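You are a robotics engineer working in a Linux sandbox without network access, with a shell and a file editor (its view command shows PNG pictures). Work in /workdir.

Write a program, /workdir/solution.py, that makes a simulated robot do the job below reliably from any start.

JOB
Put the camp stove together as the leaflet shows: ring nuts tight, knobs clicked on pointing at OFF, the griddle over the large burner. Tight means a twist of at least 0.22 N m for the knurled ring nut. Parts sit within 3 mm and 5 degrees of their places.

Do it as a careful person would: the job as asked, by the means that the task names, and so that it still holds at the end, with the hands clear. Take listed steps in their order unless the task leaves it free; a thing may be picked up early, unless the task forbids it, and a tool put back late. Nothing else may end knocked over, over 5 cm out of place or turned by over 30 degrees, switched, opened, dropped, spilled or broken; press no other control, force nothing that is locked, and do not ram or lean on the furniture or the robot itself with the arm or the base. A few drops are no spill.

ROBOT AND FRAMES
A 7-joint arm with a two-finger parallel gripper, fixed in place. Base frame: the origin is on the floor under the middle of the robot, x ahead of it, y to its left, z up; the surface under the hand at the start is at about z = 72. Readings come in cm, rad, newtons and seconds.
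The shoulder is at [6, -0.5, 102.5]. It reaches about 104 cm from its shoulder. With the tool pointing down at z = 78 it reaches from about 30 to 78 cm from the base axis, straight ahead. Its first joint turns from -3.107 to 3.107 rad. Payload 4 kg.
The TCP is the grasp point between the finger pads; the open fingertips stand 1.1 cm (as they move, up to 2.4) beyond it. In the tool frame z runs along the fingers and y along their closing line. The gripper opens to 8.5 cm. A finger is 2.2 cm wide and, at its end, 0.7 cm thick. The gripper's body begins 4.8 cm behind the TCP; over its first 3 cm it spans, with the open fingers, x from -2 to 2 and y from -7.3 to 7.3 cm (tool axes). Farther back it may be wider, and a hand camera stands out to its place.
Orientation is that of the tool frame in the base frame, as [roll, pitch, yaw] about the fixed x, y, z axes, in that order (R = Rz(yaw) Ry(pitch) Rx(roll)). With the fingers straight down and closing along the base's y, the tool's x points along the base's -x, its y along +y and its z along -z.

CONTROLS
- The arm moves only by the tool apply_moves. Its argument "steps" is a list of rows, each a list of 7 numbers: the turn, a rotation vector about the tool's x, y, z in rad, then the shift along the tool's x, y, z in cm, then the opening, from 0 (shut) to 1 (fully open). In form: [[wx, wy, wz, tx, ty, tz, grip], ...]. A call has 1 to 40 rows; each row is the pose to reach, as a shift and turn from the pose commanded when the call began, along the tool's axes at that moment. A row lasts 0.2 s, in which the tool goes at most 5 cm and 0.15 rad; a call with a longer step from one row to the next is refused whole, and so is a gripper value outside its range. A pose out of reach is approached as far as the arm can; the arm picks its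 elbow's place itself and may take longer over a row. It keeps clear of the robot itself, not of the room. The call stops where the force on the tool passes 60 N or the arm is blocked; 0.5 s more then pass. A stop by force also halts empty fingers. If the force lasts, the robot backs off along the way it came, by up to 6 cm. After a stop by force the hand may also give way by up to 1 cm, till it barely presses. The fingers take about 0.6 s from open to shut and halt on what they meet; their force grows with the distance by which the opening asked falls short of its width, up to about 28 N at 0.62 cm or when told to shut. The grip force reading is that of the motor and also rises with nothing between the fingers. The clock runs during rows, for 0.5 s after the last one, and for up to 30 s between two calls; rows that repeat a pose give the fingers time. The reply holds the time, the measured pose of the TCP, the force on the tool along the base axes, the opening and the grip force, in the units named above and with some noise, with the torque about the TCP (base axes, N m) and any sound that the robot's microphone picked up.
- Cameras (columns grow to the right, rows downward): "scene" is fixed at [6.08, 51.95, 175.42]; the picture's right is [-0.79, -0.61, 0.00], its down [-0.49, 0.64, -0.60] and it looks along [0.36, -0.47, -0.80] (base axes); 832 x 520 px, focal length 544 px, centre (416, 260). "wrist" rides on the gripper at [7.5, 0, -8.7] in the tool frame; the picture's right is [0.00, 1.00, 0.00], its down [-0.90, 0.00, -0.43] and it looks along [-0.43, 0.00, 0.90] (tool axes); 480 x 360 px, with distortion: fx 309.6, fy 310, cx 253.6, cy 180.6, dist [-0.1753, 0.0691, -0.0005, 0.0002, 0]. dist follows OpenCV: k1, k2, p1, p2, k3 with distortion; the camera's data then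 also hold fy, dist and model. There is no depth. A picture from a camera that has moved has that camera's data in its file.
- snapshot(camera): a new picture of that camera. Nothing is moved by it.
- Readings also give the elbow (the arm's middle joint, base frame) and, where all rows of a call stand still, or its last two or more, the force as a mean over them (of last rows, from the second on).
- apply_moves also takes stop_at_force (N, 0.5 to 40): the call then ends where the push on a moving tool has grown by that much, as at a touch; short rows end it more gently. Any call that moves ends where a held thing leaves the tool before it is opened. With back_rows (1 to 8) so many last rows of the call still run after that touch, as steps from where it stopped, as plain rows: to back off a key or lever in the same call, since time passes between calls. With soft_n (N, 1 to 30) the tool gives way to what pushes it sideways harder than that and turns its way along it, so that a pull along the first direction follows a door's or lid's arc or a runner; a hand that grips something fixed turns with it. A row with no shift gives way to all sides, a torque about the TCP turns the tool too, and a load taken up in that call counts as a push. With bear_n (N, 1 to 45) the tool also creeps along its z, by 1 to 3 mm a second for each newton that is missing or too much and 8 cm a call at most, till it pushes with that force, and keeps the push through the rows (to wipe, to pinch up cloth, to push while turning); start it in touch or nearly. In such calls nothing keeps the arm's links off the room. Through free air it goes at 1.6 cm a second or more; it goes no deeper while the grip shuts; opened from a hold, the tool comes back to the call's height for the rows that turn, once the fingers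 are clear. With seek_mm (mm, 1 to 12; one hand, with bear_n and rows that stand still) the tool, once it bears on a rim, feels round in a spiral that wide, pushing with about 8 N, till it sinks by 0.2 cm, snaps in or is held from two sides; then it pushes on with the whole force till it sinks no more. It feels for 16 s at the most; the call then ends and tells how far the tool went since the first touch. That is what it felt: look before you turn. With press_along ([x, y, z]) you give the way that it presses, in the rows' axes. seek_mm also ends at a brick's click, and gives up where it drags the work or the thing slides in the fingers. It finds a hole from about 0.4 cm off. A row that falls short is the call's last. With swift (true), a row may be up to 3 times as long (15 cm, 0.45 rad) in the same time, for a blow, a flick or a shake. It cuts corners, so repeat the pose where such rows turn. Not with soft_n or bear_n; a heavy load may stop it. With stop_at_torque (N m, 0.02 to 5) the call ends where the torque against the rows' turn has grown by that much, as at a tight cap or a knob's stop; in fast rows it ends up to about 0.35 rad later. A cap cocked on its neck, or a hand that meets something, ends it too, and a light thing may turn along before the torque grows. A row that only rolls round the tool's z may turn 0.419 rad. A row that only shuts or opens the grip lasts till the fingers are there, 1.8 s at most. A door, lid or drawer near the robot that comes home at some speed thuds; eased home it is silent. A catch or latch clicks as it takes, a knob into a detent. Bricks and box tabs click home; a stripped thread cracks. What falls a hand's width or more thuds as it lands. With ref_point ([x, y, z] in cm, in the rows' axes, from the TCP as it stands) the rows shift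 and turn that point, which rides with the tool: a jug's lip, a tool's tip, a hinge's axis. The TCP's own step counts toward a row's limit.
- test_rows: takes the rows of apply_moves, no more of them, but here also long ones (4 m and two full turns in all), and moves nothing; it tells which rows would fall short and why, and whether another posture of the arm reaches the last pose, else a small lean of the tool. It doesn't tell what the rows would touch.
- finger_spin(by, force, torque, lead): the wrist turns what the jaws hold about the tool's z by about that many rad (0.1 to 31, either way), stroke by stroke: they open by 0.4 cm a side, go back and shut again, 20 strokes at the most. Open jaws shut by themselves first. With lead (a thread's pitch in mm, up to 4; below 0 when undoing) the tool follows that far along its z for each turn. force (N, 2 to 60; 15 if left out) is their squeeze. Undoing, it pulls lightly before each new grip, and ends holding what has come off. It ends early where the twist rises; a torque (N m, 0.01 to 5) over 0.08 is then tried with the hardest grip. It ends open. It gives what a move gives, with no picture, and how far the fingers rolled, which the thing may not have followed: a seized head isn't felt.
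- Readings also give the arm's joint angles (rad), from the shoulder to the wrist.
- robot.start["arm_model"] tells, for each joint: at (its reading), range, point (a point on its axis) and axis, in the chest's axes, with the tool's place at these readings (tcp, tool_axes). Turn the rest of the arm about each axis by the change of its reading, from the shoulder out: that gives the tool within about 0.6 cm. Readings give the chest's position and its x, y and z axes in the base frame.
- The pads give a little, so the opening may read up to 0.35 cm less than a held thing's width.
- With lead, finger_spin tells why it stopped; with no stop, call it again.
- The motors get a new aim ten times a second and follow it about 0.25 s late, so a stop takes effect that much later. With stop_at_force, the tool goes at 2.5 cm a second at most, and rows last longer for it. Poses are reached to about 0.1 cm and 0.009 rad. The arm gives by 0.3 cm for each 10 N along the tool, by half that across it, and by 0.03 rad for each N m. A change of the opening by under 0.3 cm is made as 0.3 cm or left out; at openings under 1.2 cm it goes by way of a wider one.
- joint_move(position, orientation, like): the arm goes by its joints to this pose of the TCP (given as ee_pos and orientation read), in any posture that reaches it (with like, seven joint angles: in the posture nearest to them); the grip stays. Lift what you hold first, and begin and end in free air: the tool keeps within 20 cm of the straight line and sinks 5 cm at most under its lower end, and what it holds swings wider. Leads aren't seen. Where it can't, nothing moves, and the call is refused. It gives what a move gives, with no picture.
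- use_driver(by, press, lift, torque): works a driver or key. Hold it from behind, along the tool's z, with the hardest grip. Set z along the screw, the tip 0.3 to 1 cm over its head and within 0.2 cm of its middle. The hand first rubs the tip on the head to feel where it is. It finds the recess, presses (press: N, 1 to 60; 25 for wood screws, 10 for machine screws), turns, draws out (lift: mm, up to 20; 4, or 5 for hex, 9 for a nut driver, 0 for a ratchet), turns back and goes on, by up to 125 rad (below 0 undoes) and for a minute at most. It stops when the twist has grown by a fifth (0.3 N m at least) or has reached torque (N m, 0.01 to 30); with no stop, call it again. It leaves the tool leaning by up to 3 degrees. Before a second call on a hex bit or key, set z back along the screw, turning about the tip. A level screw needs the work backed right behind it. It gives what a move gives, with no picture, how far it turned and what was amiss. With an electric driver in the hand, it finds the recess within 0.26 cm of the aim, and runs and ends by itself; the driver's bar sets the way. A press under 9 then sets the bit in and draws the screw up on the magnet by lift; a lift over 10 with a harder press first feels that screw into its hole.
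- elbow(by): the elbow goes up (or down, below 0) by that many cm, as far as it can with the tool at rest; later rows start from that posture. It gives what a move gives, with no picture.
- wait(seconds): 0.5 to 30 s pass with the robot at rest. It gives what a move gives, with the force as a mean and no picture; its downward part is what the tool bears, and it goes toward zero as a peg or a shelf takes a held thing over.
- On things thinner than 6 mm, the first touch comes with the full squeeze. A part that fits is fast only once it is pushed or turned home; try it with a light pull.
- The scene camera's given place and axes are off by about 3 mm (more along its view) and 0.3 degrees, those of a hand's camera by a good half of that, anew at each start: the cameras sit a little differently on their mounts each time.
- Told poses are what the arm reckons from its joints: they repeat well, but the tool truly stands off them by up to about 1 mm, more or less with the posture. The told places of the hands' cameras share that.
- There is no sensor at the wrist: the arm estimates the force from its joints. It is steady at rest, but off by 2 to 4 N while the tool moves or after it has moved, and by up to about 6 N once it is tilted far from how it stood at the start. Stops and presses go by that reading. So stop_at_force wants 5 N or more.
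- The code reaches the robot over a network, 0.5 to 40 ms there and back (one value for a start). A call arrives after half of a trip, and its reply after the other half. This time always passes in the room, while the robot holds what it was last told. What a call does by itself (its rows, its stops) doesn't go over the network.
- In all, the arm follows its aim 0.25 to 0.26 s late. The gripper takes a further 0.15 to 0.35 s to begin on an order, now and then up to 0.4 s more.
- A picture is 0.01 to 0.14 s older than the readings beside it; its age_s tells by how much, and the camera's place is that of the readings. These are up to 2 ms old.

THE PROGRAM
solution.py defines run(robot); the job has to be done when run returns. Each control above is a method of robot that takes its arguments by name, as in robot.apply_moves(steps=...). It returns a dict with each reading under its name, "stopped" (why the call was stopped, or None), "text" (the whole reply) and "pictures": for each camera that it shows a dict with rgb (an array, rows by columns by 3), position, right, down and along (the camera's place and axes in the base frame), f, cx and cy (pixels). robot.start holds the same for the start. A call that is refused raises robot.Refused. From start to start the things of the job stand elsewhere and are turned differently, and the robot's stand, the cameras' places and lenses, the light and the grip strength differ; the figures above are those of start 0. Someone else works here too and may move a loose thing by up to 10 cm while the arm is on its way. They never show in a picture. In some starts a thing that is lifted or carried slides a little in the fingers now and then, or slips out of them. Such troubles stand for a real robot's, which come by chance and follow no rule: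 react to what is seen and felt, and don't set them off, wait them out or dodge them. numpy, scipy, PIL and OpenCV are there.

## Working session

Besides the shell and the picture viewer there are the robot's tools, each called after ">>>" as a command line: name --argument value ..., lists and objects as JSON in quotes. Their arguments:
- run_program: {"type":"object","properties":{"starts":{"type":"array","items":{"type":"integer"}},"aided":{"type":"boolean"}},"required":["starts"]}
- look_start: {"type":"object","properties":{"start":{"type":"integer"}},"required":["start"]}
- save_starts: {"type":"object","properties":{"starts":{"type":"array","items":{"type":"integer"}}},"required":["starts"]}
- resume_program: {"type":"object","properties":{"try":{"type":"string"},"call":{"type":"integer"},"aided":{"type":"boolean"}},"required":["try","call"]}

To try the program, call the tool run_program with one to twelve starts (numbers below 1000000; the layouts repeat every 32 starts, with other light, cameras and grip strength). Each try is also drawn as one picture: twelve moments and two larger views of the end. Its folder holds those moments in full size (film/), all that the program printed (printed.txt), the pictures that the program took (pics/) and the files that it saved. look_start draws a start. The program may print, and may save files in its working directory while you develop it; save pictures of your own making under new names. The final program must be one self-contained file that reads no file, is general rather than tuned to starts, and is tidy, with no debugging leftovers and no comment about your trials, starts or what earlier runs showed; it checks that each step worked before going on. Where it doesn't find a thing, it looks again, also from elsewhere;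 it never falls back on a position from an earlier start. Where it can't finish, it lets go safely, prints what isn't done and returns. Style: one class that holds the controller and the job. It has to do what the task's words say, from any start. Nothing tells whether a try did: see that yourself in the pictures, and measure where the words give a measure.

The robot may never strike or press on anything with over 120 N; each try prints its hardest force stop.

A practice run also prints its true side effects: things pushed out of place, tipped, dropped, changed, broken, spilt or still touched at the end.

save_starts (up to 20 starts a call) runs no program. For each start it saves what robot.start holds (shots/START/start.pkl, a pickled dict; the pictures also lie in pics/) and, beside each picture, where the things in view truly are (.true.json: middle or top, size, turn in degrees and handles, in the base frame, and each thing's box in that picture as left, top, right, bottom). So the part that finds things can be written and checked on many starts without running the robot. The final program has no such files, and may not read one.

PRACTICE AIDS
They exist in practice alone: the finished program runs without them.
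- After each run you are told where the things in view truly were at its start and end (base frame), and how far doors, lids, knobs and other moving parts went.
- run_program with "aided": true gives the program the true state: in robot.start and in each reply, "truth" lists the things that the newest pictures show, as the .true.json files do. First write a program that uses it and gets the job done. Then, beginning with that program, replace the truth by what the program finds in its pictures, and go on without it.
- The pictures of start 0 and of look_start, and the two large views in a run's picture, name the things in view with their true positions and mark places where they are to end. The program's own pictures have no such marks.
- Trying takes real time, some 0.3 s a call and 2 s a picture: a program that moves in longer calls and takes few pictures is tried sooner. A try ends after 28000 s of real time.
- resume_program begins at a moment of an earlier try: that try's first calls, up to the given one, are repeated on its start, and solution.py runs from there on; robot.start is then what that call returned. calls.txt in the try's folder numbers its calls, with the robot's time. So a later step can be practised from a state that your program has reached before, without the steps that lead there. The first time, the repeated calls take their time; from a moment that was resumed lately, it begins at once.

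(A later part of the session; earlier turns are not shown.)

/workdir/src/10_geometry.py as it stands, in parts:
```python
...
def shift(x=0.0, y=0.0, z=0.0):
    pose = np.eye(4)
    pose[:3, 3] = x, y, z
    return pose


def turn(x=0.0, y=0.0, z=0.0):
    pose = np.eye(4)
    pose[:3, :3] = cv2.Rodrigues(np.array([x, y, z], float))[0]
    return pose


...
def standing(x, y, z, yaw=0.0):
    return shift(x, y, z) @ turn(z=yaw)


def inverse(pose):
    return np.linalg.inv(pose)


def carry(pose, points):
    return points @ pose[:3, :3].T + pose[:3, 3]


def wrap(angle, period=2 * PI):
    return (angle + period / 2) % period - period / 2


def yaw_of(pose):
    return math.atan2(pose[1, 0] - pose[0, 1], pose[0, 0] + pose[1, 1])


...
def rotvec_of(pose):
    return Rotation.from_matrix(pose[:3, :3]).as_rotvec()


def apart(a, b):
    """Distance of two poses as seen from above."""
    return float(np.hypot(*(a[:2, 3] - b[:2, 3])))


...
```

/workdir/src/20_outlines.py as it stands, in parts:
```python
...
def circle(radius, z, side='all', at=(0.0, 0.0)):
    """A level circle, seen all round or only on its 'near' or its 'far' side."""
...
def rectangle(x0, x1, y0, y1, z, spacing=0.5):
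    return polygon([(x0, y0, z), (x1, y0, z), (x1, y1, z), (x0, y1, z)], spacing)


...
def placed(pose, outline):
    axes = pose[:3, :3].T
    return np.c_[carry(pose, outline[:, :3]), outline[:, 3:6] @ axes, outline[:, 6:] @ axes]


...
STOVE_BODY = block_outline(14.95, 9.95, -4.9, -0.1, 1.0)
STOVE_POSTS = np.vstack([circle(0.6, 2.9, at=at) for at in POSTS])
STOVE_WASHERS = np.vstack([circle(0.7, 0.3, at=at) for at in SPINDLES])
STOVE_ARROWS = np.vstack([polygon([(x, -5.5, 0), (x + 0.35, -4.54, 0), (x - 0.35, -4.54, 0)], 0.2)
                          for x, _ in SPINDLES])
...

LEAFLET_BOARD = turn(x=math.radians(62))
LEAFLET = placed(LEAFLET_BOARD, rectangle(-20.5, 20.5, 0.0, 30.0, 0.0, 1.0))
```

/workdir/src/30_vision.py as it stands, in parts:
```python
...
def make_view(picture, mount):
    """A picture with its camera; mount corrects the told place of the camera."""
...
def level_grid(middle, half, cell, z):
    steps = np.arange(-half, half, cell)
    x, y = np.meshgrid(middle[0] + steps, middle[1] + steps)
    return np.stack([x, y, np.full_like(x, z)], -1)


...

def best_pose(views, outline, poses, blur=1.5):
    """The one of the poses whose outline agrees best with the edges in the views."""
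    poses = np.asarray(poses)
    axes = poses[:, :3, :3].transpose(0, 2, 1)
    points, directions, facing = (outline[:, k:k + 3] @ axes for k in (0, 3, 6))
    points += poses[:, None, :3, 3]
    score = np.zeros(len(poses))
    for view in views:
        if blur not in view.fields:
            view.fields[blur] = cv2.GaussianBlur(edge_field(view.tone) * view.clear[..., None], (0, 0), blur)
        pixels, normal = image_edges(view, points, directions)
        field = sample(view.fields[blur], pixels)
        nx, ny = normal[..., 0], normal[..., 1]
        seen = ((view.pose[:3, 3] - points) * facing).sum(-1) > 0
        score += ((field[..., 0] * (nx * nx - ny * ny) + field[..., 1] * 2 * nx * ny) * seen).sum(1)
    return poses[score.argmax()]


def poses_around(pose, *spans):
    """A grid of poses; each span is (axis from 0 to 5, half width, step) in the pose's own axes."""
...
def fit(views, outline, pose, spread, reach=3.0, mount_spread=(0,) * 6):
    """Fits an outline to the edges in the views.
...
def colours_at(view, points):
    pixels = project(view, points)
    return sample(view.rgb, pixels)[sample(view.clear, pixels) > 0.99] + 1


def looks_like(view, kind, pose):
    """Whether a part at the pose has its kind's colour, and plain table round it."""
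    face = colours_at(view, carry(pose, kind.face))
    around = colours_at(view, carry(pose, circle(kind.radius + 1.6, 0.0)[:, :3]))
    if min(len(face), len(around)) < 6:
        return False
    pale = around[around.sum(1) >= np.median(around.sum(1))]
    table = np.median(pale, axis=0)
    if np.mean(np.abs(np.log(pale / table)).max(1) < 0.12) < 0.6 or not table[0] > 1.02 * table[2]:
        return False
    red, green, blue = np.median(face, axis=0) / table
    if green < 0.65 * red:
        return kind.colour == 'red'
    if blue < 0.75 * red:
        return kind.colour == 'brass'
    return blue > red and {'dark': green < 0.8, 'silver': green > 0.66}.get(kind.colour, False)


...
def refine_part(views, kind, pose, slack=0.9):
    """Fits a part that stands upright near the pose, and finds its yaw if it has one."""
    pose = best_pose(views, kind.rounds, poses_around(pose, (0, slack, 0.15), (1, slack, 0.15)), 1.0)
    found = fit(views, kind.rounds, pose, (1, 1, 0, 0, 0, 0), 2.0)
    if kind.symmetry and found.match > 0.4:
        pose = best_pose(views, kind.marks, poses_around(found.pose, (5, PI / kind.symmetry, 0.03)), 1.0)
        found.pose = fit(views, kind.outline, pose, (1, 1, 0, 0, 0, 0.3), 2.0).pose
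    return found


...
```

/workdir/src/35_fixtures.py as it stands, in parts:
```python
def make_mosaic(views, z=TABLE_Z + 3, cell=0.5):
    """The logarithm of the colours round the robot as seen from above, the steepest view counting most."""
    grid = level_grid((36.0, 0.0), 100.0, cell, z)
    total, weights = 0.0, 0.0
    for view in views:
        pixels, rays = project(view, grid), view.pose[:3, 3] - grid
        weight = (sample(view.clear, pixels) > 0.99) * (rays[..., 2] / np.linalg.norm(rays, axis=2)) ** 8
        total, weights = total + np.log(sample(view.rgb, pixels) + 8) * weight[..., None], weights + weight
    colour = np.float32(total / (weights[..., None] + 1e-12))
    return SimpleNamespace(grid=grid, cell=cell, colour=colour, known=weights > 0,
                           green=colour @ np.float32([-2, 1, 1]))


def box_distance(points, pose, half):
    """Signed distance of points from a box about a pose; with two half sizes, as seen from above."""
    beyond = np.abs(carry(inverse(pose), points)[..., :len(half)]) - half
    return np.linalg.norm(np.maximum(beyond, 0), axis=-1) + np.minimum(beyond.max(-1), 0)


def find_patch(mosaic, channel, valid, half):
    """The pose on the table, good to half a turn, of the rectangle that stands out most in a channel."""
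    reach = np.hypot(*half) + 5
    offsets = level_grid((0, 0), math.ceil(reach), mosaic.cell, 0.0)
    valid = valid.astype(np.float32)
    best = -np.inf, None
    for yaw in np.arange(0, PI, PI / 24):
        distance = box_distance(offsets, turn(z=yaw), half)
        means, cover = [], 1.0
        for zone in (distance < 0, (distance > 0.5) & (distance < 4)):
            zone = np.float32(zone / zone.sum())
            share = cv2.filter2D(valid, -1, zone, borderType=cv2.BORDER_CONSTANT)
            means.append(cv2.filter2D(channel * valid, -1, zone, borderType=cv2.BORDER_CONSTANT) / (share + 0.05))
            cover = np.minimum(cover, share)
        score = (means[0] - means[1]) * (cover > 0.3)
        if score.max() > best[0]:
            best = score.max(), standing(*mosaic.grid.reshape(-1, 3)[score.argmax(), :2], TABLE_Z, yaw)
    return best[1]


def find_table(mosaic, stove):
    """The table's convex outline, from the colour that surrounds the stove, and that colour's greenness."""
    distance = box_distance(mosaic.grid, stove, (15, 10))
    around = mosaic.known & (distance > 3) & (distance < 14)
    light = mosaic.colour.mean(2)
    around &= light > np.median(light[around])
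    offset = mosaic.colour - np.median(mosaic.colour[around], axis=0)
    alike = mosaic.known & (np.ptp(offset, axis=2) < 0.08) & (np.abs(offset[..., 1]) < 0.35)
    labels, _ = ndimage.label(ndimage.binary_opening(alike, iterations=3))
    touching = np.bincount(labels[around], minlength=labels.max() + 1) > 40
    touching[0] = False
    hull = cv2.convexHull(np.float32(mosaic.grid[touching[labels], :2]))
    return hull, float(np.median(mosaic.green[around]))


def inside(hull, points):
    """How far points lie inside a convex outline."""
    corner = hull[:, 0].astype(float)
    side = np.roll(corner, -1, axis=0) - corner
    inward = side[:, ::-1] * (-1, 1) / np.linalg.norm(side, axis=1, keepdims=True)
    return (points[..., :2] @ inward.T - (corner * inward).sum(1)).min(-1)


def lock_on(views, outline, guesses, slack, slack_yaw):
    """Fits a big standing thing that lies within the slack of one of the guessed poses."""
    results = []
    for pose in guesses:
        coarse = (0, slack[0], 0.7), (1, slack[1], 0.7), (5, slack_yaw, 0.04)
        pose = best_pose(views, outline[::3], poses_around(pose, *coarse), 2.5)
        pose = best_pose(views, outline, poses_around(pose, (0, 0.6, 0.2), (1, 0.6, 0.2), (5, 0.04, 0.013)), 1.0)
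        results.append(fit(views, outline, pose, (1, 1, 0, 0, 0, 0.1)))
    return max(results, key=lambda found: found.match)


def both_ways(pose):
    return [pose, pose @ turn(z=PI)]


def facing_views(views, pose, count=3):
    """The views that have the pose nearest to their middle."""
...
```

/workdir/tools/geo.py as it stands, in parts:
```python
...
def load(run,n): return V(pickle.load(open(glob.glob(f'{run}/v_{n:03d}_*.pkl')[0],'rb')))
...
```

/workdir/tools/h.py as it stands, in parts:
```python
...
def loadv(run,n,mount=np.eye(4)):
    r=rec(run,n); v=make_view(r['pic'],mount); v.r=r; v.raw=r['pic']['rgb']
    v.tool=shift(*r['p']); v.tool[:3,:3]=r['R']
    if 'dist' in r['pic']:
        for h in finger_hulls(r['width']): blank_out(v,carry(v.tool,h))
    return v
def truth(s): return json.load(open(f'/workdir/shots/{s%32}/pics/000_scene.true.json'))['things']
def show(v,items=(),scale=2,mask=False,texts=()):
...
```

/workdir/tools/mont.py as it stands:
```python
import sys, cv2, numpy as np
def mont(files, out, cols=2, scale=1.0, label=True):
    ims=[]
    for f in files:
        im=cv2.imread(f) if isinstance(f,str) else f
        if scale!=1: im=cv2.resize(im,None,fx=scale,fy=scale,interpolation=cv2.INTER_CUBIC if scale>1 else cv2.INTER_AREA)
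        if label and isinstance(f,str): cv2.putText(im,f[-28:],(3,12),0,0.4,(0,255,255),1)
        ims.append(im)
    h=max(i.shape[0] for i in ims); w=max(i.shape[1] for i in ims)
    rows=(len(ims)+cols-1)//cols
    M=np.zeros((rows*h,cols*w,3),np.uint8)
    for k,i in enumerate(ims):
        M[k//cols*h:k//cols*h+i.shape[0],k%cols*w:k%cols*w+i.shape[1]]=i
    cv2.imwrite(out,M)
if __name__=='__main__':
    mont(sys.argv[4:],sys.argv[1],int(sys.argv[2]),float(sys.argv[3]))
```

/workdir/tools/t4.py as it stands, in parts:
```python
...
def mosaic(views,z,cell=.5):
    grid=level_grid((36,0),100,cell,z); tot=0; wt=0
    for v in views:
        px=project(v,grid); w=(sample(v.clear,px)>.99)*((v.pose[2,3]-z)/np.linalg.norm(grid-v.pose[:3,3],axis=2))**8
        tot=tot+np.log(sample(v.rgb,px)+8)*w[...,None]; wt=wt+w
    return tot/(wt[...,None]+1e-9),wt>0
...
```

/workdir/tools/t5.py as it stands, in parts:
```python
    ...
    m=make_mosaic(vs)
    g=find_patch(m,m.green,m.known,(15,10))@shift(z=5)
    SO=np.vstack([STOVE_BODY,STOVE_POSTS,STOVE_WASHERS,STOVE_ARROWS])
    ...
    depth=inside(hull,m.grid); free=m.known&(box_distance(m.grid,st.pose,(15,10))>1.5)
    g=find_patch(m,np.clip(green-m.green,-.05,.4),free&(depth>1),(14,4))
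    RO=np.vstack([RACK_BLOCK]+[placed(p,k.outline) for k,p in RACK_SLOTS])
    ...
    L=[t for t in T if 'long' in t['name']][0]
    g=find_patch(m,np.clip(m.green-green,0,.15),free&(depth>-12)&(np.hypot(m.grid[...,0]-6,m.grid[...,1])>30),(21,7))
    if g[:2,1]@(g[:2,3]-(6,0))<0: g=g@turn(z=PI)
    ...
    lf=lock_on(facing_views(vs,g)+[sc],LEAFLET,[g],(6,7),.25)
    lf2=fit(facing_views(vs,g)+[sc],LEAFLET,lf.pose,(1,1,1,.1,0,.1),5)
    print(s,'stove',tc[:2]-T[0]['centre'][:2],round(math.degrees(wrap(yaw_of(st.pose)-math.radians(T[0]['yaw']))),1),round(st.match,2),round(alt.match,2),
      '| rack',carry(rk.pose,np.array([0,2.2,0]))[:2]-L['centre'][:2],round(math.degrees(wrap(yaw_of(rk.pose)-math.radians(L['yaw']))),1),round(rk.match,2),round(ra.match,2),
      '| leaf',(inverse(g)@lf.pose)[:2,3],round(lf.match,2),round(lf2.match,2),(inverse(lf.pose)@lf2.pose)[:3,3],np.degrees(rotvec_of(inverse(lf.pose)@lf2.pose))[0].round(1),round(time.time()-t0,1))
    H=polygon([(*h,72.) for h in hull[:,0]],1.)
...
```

View /workdir/tmp/a.png

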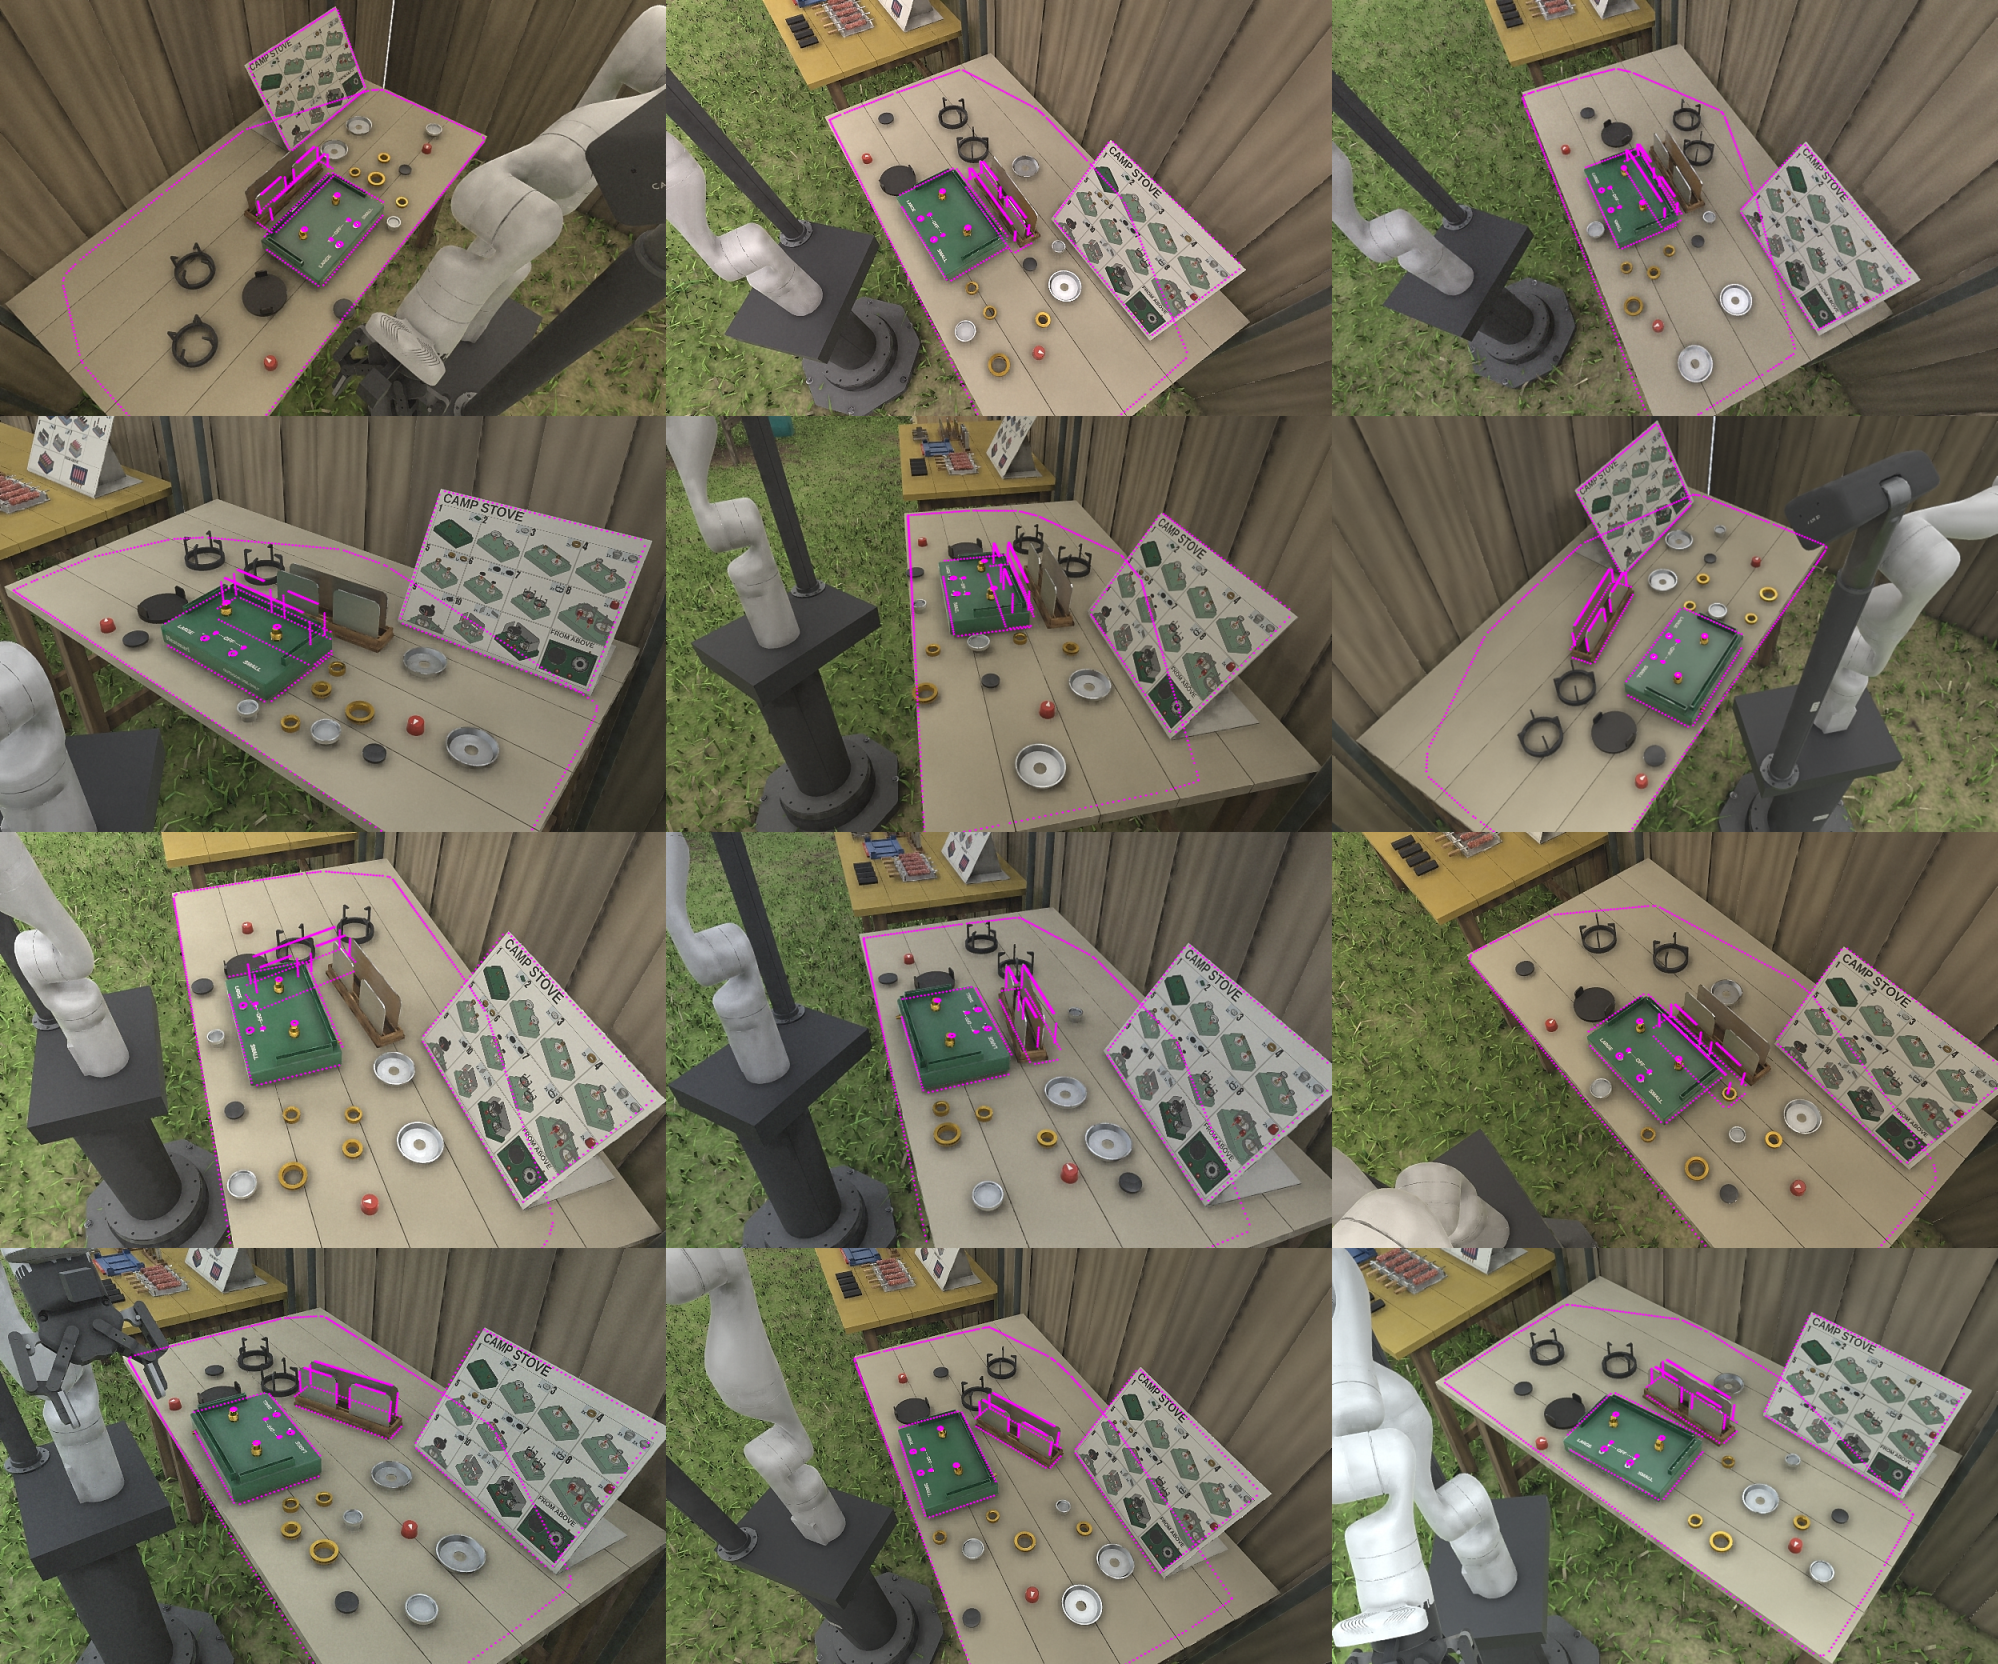

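```bash
cd /workdir && python3 - <<'E'
s=open('src/35_fixtures.py').read()
a=s.index('def find_patch'); b=s.index('def find_table')
s=s[:a]+'''def find_patch(mosaic, channel, half):
    """The pose on the table, good to half a turn, of the rectangle that stands out most in a channel."""
    offsets = level_grid((0, 0), math.ceil(np.hypot(*half) + 4), mosaic.cell, 0.0)
    best = -np.inf, None
    for yaw in np.arange(0, PI, PI / 24):
        distance = box_distance(offsets, turn(z=yaw), half)
        patch, around = distance < 0, (distance > 0.5) & (distance < 4)
        kernel = np.float32(patch / patch.sum() - 0.6 * around / around.sum())
        score = cv2.filter2D(np.float32(channel * mosaic.known), -1, kernel, borderType=cv2.BORDER_CONSTANT)
        if score.max() > best[0]:
            best = score.max(), standing(*mosaic.grid.reshape(-1, 3)[score.argmax(), :2], TABLE_Z, yaw)
    return best[1]


'''+s[b:]
s=s.replace('''    return SimpleNamespace(grid=grid, cell=cell, colour=colour, known=weights > 0,
                           green=colour @ np.float32([-2, 1, 1]))''','''    green, known = colour @ np.float32([-2, 1, 1]), weights > 0
    return SimpleNamespace(grid=grid, cell=cell, colour=colour, known=known, green=green - np.median(green[known]))''')
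open('src/35_fixtures.py','w').write(s)
s=open('tools/t5.py').read()
s=s.replace("m.green,m.known,(15,10)","m.green,(15,10)").replace("np.clip(green-m.green,-.05,.4),free&(depth>1)","np.clip(green-m.green,-.05,.4)*(free&(depth>1))").replace("np.clip(m.green-green,0,.15),free&(depth>-12)&(np.hypot(m.grid[...,0]-6,m.grid[...,1])>30)","np.clip(m.green-green,0,.15)*(free&(depth>-12)&(np.hypot(m.grid[...,0]-6,m.grid[...,1])>30))")
s=s.replace("    lf2=fit(facing_views(vs,g)+[sc],LEAFLET,lf.pose,(1,1,1,.1,0,.1),5)\n","""    best=max(((f.match,w,l,f) for w in (41,41.5,42,42.5,43) for l in (29,29.7,30.4,31) for f in [fit(facing_views(vs,g)+[sc],placed(LEAFLET_BOARD,rectangle(-w/2,w/2,0,l,0,1.)),lf.pose,(1,1,1,.1,0,.1),5)]),key=lambda x:x[0]); lf2=best[3]
""").replace("round(time.time()-t0,1)","best[1:3]")
open('tools/t5.py','w').write(s)
E
python3 tools/t5.py 0 1 4 5 9 10 13 16 19 20 28 30
```

```text
0 stove [0.11 0.01] 0.5 0.68 0.4 | rack [0.09 0.09] 0.6 0.65 0.42 | leaf [0.38 0.76] 0.79 0.92 [ 0.21 -0.15  0.22] -1.2 (41.5, 30.4)
1 stove [-0.12 -0.01] 0.4 0.64 0.35 | rack [-0.06 -0.01] 0.1 0.52 0.44 | leaf [-0.32  0.75] 0.78 0.9 [-0.04 -0.57  0.86] -1.1 (41, 29.7)
4 stove [0.29 0.3 ] -0.0 0.68 0.44 | rack [0.15 0.23] -179.4 0.31 0.26 | leaf [6.86 2.74] 0.42 0.69 [-0.52 -0.55  0.24] -5.7 (41, 29.7)
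5 stove [0.24 0.09] -0.1 0.73 0.4 | rack [0.27 0.05] 0.3 0.64 0.45 | leaf [0.47 0.91] 0.68 0.84 [ 0.04 -0.09  0.12] -3.1 (42.5, 30.4)
9 stove [-0.04 -0.08] 0.2 0.72 0.42 | rack [-0.13 -0.09] -0.1 0.55 0.42 | leaf [0.11 0.47] 0.63 0.75 [ 0.02 -0.26  0.48] 0.0 (41, 29.7)
10 stove [-0.04  0.12] 0.5 0.8 0.48 | rack [0.11 0.33] -0.2 0.59 0.43 | leaf [-0.17  0.91] 0.8 0.96 [ 0.75 -0.17  0.25] -1.7 (42.5, 30.4)
13 stove [0.43 0.05] 0.1 0.46 0.38 | rack [ 0.12 -0.13] 0.1 0.56 0.44 | leaf [-0.53  0.42] 0.58 0.82 [-0.1   0.17 -0.34] -1.1 (41, 30.4)
16 stove [0.01 0.01] -0.2 0.66 0.42 | rack [0.72 0.54] 5.3 0.32 0.42 | leaf [0.24 1.54] 0.63 0.78 [ 0.33 -0.74  1.05] -2.7 (42, 29.7)
19 stove [ 0.17 -0.03] -0.1 0.67 0.35 | rack [0.36 0.01] 0.1 0.53 0.38 | leaf [-0.8   1.57] 0.65 0.84 [ 0.64  0.79 -1.02] 0.3 (42.5, 30.4)
20 stove [-0.07  0.1 ] 0.1 0.7 0.33 | rack [-0.07  0.26] 0.4 0.56 0.38 | leaf [0.39 0.74] 0.65 0.85 [ 0.28 -0.09  0.15] -2.0 (41.5, 30.4)
28 stove [0.09 0.22] -0.4 0.67 0.4 | rack [-0.01  0.24] -0.1 0.56 0.42 | leaf [-0.69  0.88] 0.55 0.76 [ 0.34 -0.13 -0.25] -1.5 (41.5, 31)
30 stove [0.29 0.11] 0.3 0.72 0.43 | rack [0.33 0.18] 0.3 0.58 0.4 | leaf [ 2.61 -2.53] 0.16 0.17 [ 0.29  0.13 -0.09] -0.8 (42, 29)
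```

```bash
cd /workdir && python3 - <<'E'
s=open('src/30_vision.py').read()
s=s.replace('''def best_pose(views, outline, poses, blur=1.5):
    """The one of the poses whose outline agrees best with the edges in the views."""''','''def ranked(views, outline, poses, blur=1.0):
    """The poses, sorted by how well the outline agrees with the edges in the views."""''').replace("return poses[score.argmax()]","return poses[np.argsort(-score)]")
s=s.replace("best_pose(views, kind.rounds, poses_around(pose, (0, slack, 0.15), (1, slack, 0.15)), 1.0)","ranked(views, kind.rounds, poses_around(pose, (0, slack, 0.15), (1, slack, 0.15)))[0]").replace("best_pose(views, kind.marks, poses_around(found.pose, (5, PI / kind.symmetry, 0.03)), 1.0)","ranked(views, kind.marks, poses_around(found.pose, (5, PI / kind.symmetry, 0.03)))[0]")
s=s.replace('''    around = colours_at(view, carry(pose, circle(kind.radius + 1.6, 0.0)[:, :3]))
''','''    rim = placed(pose, circle(kind.radius + 1.5, 0.0, 'far'))
    behind = ((view.pose[:3, 3] - rim[:, :3]) * rim[:, 6:]).sum(1) > 0
    around = colours_at(view, rim[:, :3] + behind[:, None] * UP * kind.patch[1])
''')
open('src/30_vision.py','w').write(s)
s=open('src/35_fixtures.py').read()
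a=s.index('def lock_on'); b=s.index('def both_ways')
s=s[:a]+'''def lock_on(views, outline, guesses, slack, slack_yaw):
    """Fits a big standing thing that lies within the slack of one of the guessed poses."""
    coarse = (0, slack[0], 0.7), (1, slack[1], 0.5), (5, slack_yaw, 0.035)
    fine = (0, 0.6, 0.3), (1, 0.4, 0.2), (5, 0.03, 0.015)
    results = []
    for guess in guesses:
        tried = []
        for pose in ranked(views, outline[::max(1, len(outline) // 110)], poses_around(guess, *coarse), 2.0)[:300]:
            if len(tried) < 4 and all(apart(pose, other) > 1.2 for other in tried):
                tried.append(pose)
                pose = ranked(views, outline, poses_around(pose, *fine))[0]
                results.append(fit(views, outline, pose, (1, 1, 0, 0, 0, 0.1)))
    return max(results, key=lambda found: found.match * math.sqrt(found.seen))


'''+s[b:]
open('src/35_fixtures.py','w').write(s)
s=open('src/20_outlines.py').read()
s=s.replace("turn(x=math.radians(62))","shift(z=0.2) @ turn(x=math.radians(60.5))").replace("rectangle(-20.5, 20.5, 0.0, 30.0, 0.0, 1.0)","rectangle(-20.8, 20.8, 0.0, 30.3, 0.0, 1.0)")
open('src/20_outlines.py','w').write(s)
E
cat > tools/t6.py <<'E'
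exec(open('tools/h.py').read())
cal={}
for s in map(int,sys.argv[1:]):
    run=f'runs/009_start{s}'; T=truth(s)[0]
    vs=[loadv(run,n) for n in range(9,14)]
    g=standing(*T['centre'][:2],77,math.radians(T['yaw']))@shift(.2,-.6-.15)
    SO=np.vstack([STOVE_POSTS,STOVE_WASHERS,STOVE_ARROWS]); ALL=np.vstack([SO,STOVE_BODY])
    f=fit(vs,ALL,g,(1,1,.1,0,0,.1),6,(.2,.2,.2,.006,.006,.006))
    vs=[loadv(run,n,f.mount) for n in range(9,14)]
    f2=fit(vs,SO,f.pose,(1,1,.1,0,0,.1),2,(.2,.2,.2,.006,.006,.006)); M=f.mount@f2.mount
    vs=[loadv(run,n,M) for n in range(9,14)]
    per=np.array([(inverse(f2.pose)@fit([v],SO,f2.pose,(1,1,0,0,0,.1),2).pose)[:2,3] for v in vs])
    print(s,'match',round(f.match,2),round(f2.match,2),'mount',M[:3,3],rotvec_of(M)*1000,'2nd',f2.mount[:3,3],'err',carry(f2.pose,np.array([0,.6,0]))-[*T['centre'][:2],77],round(math.degrees(wrap(yaw_of(f2.pose)-math.radians(T['yaw']))),1),'per',np.abs(per).max(0))
    cal[s]=(M,f2.pose)
pickle.dump(cal,open('tmp/cal.pkl','wb'))
E
python3 tools/t6.py 0 1 4 5 9 10 13 16 19 20 28 30; python3 tools/t5.py 4 16 30 13
```

```text
0 match 0.71 0.89 mount [ 0.16 -0.16  0.18] [-3.9  -4.49  5.56] 2nd [ 0.05 -0.06  0.03] err [ 0.15 -0.01  0.02] -0.1 per [0.02 0.02]
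1 match 0.76 0.88 mount [-0.08 -0.07  0.21] [1.39 2.23 0.05] 2nd [-0.03 -0.03 -0.02] err [ 0.09 -0.01  0.1 ] 0.1 per [0.04 0.01]
4 match 0.56 0.89 mount [-0.06  0.19 -0.18] [0.81 1.29 3.39] 2nd [-0.03 -0.    0.12] err [0.16 0.2  0.14] -0.1 per [0.02 0.02]
5 match 0.77 0.9 mount [-0.07 -0.17  0.07] [-2.23  0.06  1.67] 2nd [ 0.02 -0.07  0.13] err [ 0.14  0.15 -0.02] -0.3 per [0.02 0.03]
9 match 0.77 0.92 mount [-0.06 -0.07  0.07] [1.6  2.72 2.83] 2nd [-0.01 -0.06  0.07] err [ 0.07 -0.05  0.09] -0.1 per [0. 0.]
10 match 0.76 0.92 mount [-0.    0.03  0.15] [-3.21  2.45  1.6 ] 2nd [-0.05 -0.06  0.04] err [-0.13 -0.04  0.08] 0.4 per [0.01 0.01]
13 match 0.73 0.9 mount [ 0.09 -0.04 -0.61] [-4.01 -1.82  4.77] 2nd [-0.01 -0.03 -0.03] err [ 0.06 -0.11  0.07] -0.2 per [0.02 0.02]
16 match 0.68 0.86 mount [-0.14  0.03 -0.09] [ 1.89  2.02 -1.41] 2nd [-0.07 -0.02 -0.01] err [-0.1   0.06  0.08] -0.1 per [0.03 0.01]
19 match 0.74 0.91 mount [ 0.34 -0.08  0.11] [-5.16 -5.91  2.42] 2nd [ 0.01 -0.09  0.03] err [ 0.01 -0.1   0.14] -0.3 per [0.01 0.03]
20 match 0.71 0.87 mount [ 0.03  0.04 -0.3 ] [1.04 1.   5.35] 2nd [-0.01 -0.01 -0.  ] err [-0.06  0.07  0.23] -0.1 per [0.01 0.03]
28 match 0.73 0.88 mount [ 0.17  0.22 -0.21] [7.69 1.48 0.21] 2nd [0.01 0.01 0.02] err [ 0.02 -0.04  0.12] -0.6 per [0.04 0.02]
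30 match 0.71 0.83 mount [-0.04  0.16  0.05] [1.64 2.1  6.36] 2nd [-0.01 -0.    0.  ] err [0.13 0.1  0.12] -0.1 per [0.04 0.05]
4 stove [0.29 0.3 ] -0.0 0.68 0.44 | rack [0.15 0.24] -179.5 0.31 0.26 | leaf [6.51 2.2 ] 0.6 0.69 [-0.13 -0.08  0.04] -4.2 (41, 29.7)
16 stove [0.01 0.01] -0.2 0.66 0.41 | rack [0.78 0.51] 5.7 0.32 0.4 | leaf [0.56 1.28] 0.73 0.78 [ 0.02 -0.47  0.85] -1.2 (42, 29.7)
30 stove [0.29 0.11] 0.3 0.72 0.43 | rack [0.33 0.18] 0.3 0.58 0.41 | leaf [5.28 0.45] 0.19 0.2 [-0.07  0.24  0.09] 1.0 (42, 29.7)
13 stove [0.43 0.05] 0.1 0.46 0.38 | rack [ 0.12 -0.13] 0.1 0.56 0.44 | leaf [0.27 0.19] 0.63 0.79 [-0.33  0.36 -0.47] 0.4 (42, 30.4)
```

```bash
cd /workdir && cat > tools/t7.py <<'E'
exec(open('tools/h.py').read())
ims=[]
for s in (4,16,30):
    run=f'runs/009_start{s}'
    vs=[loadv(run,n) for n in range(1,8)]; m=make_mosaic(vs); T=truth(s)
    st=standing(*T[0]['centre'][:2],77,math.radians(T[0]['yaw']))@shift(0,-.6)
    hull,green=find_table(m,st)
    depth=inside(hull,m.grid); free=m.known&(box_distance(m.grid,st,(15,10))>1.5)
    L=[t for t in T if 'long' in t['name']][0]; tr=standing(*L['centre'][:2],72,math.radians(L['yaw']))@shift(0,-2.2)
    RO=np.vstack([RACK_BLOCK]+[placed(p,k.outline) for k,p in RACK_SLOTS])
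    for ch,half in ((np.clip(green-m.green,-.05,.4)*(free&(depth>1)),(14,4)),(np.clip(m.green-green,0,.15)*(free&(depth>-12)&(np.hypot(m.grid[...,0]-6,m.grid[...,1])>30)),(21,7))):
        g=find_patch(m,ch,half)
        im=cv2.cvtColor(np.clip(60+ch/ch.max()*190,0,255).astype(np.uint8),cv2.COLOR_GRAY2BGR); im[np.abs(box_distance(m.grid,g,half))<.3]=(0,0,255); ims.append(im)
        if half[0]==14:
            print(s,(inverse(tr)@g)[:2,3],yaw_of(inverse(tr)@g),fit(facing_views(vs,g),RO,tr,(1,1,0,0,0,.1)).match)
            v=facing_views(vs,g)[0]; ims.append(show(v,[placed(tr,RO)],1))
mont(ims,'tmp/a.png',3)
E
python3 tools/t7.py
```

```text
4 [0.07 7.36] -3.010692959690219 0.5633126673811267
16 [-0.45  5.49] -3.1154127148098785 0.5756297174168995
30 [ 0.13 -1.69] -3.0892327760299634 0.5849007606633481
```

View /workdir/tmp/a.png

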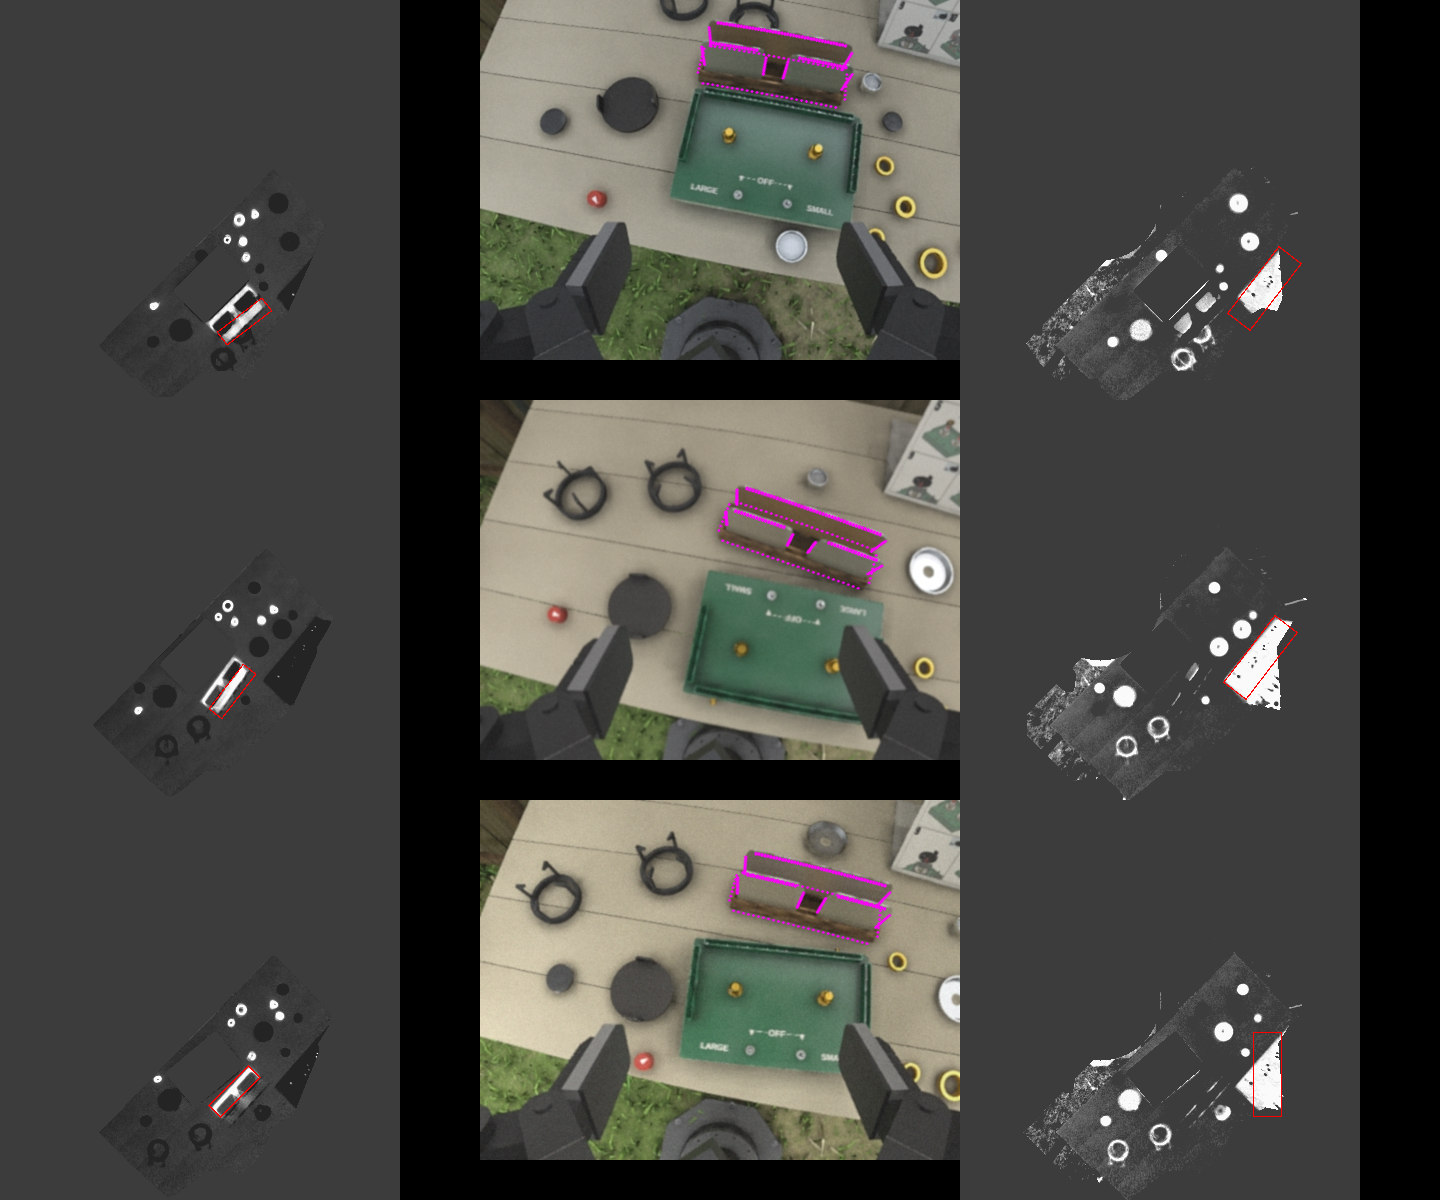

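```bash
cd /workdir && cat > tools/t8.py <<'E'
exec(open('tools/h.py').read())
for s in range(32):
    T=truth(s); r=lambda t:round(math.hypot(t['centre'][0]-6,t['centre'][1]),1)
    a=[r(t) for t in T if 'shield' in t['name']]
    if max(a)>67: print(s,a)
st=pickle.load(open('shots/3/start.pkl','rb')); print({k:v for k,v in st['pictures']['wrist'].items() if k!='rgb'}); print(st['arm_model'])
for s in range(0,32,4):
    st=pickle.load(open(f'shots/{s}/start.pkl','rb')); T=shift(*st['ee_pos']); T[:3,:3]=Rotation.from_euler('xyz',st['orientation']).as_matrix()
    print((inverse(T)@make_view(st['pictures']['wrist'],np.eye(4)).told)[:3,2:].T.ravel(),st['joint angles'])
E
python3 tools/t8.py; sed -n 43,58p runs/007_start3/printed.txt | cut -c1-400
```

```text
4 [71.4, 70.2, 74.6]
5 [66.2, 66.2, 70.0]
7 [67.0, 66.2, 70.4]
8 [67.3, 65.2, 69.9]
9 [67.5, 66.0, 70.5]
10 [64.3, 66.1, 69.0]
11 [66.9, 64.8, 69.7]
17 [65.0, 63.3, 68.0]
18 [66.6, 65.3, 69.7]
19 [69.0, 68.2, 72.5]
23 [68.0, 67.7, 71.7]
24 [67.1, 63.5, 69.1]
25 [69.6, 71.6, 74.4]
26 [70.1, 66.3, 71.9]
30 [65.8, 65.3, 69.3]
{'position': array([ 40.18,  20.75, 113.34]), 'right': array([-0.,  1., -0.]), 'down': array([0.9 , 0.  , 0.43]), 'along': array([ 0.43, -0.  , -0.9 ]), 'f': 309.6, 'cx': 253.6, 'cy': 180.6, 'fy': 310.0, 'dist': array([-0.18,  0.07, -0.  ,  0.  ,  0.  ]), 'model': 'radial', 'age_s': 0.056}
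{'at': [0.08255, 0.45169, -0.59987, 1.36048, 0.25203, 1.40674, 2.46545], 'range': [[-3.05433, 3.05433], [-2.19911, 2.19911], [-3.05433, 3.05433], [0.03491, 2.53073], [-3.05433, 3.05433], [-2.04204, 2.04204], [-3.05433, 3.05433]], 'point': [[6.0, 0.0, -12.84], [6.04, -0.54, 0.0], [15.25, -0.41, 18.93], [24.03, 0.84, 38.01], [39.7, 14.21, 34.74], [47.83, 20.77, 33.0], [47.8, 20.78, 16.25]], 'axis': [[0.0, 0.0, 1.0], [-0.0825, 0.9966, 0.0], [-0.435, -0.036, -0.8997], [-0.5743, 0.7807, 0.2464], [-0.7691, -0.6176, 0.1646], [-0.6261, 0.7797, 0.0005], [0.0012, 0.0004, 1.0]], 'slides': [False, False, False, False, False, False, False], 'tcp': [47.78, 20.77, 2.05], 'tool_axes': [[-1.0, -0.0005, 0.0012], [-0.0005, 1.0, -0.0004], [-0.0012, -0.0004, -1.0]]}
[-0.43 -0.    0.9   7.43  0.02 -8.78] [-0.038, 0.23, 0.471, 1.525, -0.105, 1.41, -2.627]
[-0.43  0.    0.9   7.44  0.04 -8.77] [-0.513, 0.407, -1.044, 1.471, 0.353, 1.463, 2.609]
[-0.43  0.    0.9   7.43 -0.03 -8.79] [-0.079, 0.349, -0.7, 1.66, 0.237, 1.22, 2.47]
[-0.43  0.    0.9   7.44  0.07 -8.8 ] [-2.457, -0.717, -1.525, 1.59, -0.716, 1.588, -2.208]
[-0.43  0.    0.9   7.49  0.08 -8.79] [1.232, 0.34, -0.072, 1.532, 0.024, 1.269, 1.834]
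[-0.43  0.    0.9   7.45  0.08 -8.79] [0.452, 0.332, -0.291, 1.627, 0.101, 1.197, 2.375]
[-0.43  0.    0.9   7.48  0.08 -8.8 ] [-0.524, 0.433, -1.127, 1.559, 0.393, 1.4, 2.508]
[-0.43 -0.    0.9   7.59  0.06 -8.78] [0.112, 0.494, 0.761, 1.457, -0.344, 1.328, -2.471]
spin t 180.5 p [45.46, 12.18, 80.57] o [-3.129, 0.004, -0.935] F [2.1, 0.1, 0.0] T [0.24, 0.26, -0.06] w 5.03 0.0 stop None {'mean force': [2.15, 0.02, 0.17], 'fingers rolled': 12.008, 'strokes': 6}
time: 180.5
ee_pos: [45.46, 12.18, 80.57]
orientation: [-3.129, 0.004, -0.935]
ft_force: [2.1, 0.1, 0.0]
mean force: [2.15, 0.02, 0.17]
torque: [0.24, 0.26, -0.06]
width: 5.03
finger_force: 0.0
joint angles: [0.67, 0.632, 0.545, 1.972, -0.529, 0.67, -0.726]
elbow: [26.1, 15.13, 136.2]
chest position: [0.01, 0.01, 102.48]
chest axes: [[1.0, 0.0, 0.0], [0.0, 1.0, 0.0], [0.0, 0.0, 1.0]]
fingers rolled: 12.008
strokes: 6
[{'name': 'knurled ring nut', 'centre': [45.5, 12.2, 78.5], 'size': [3.4, 3.4, 1.1], 'yaw': 57.0, 'tilt': 0, 'foot_top_z': [77.9, 79.0]}]
```

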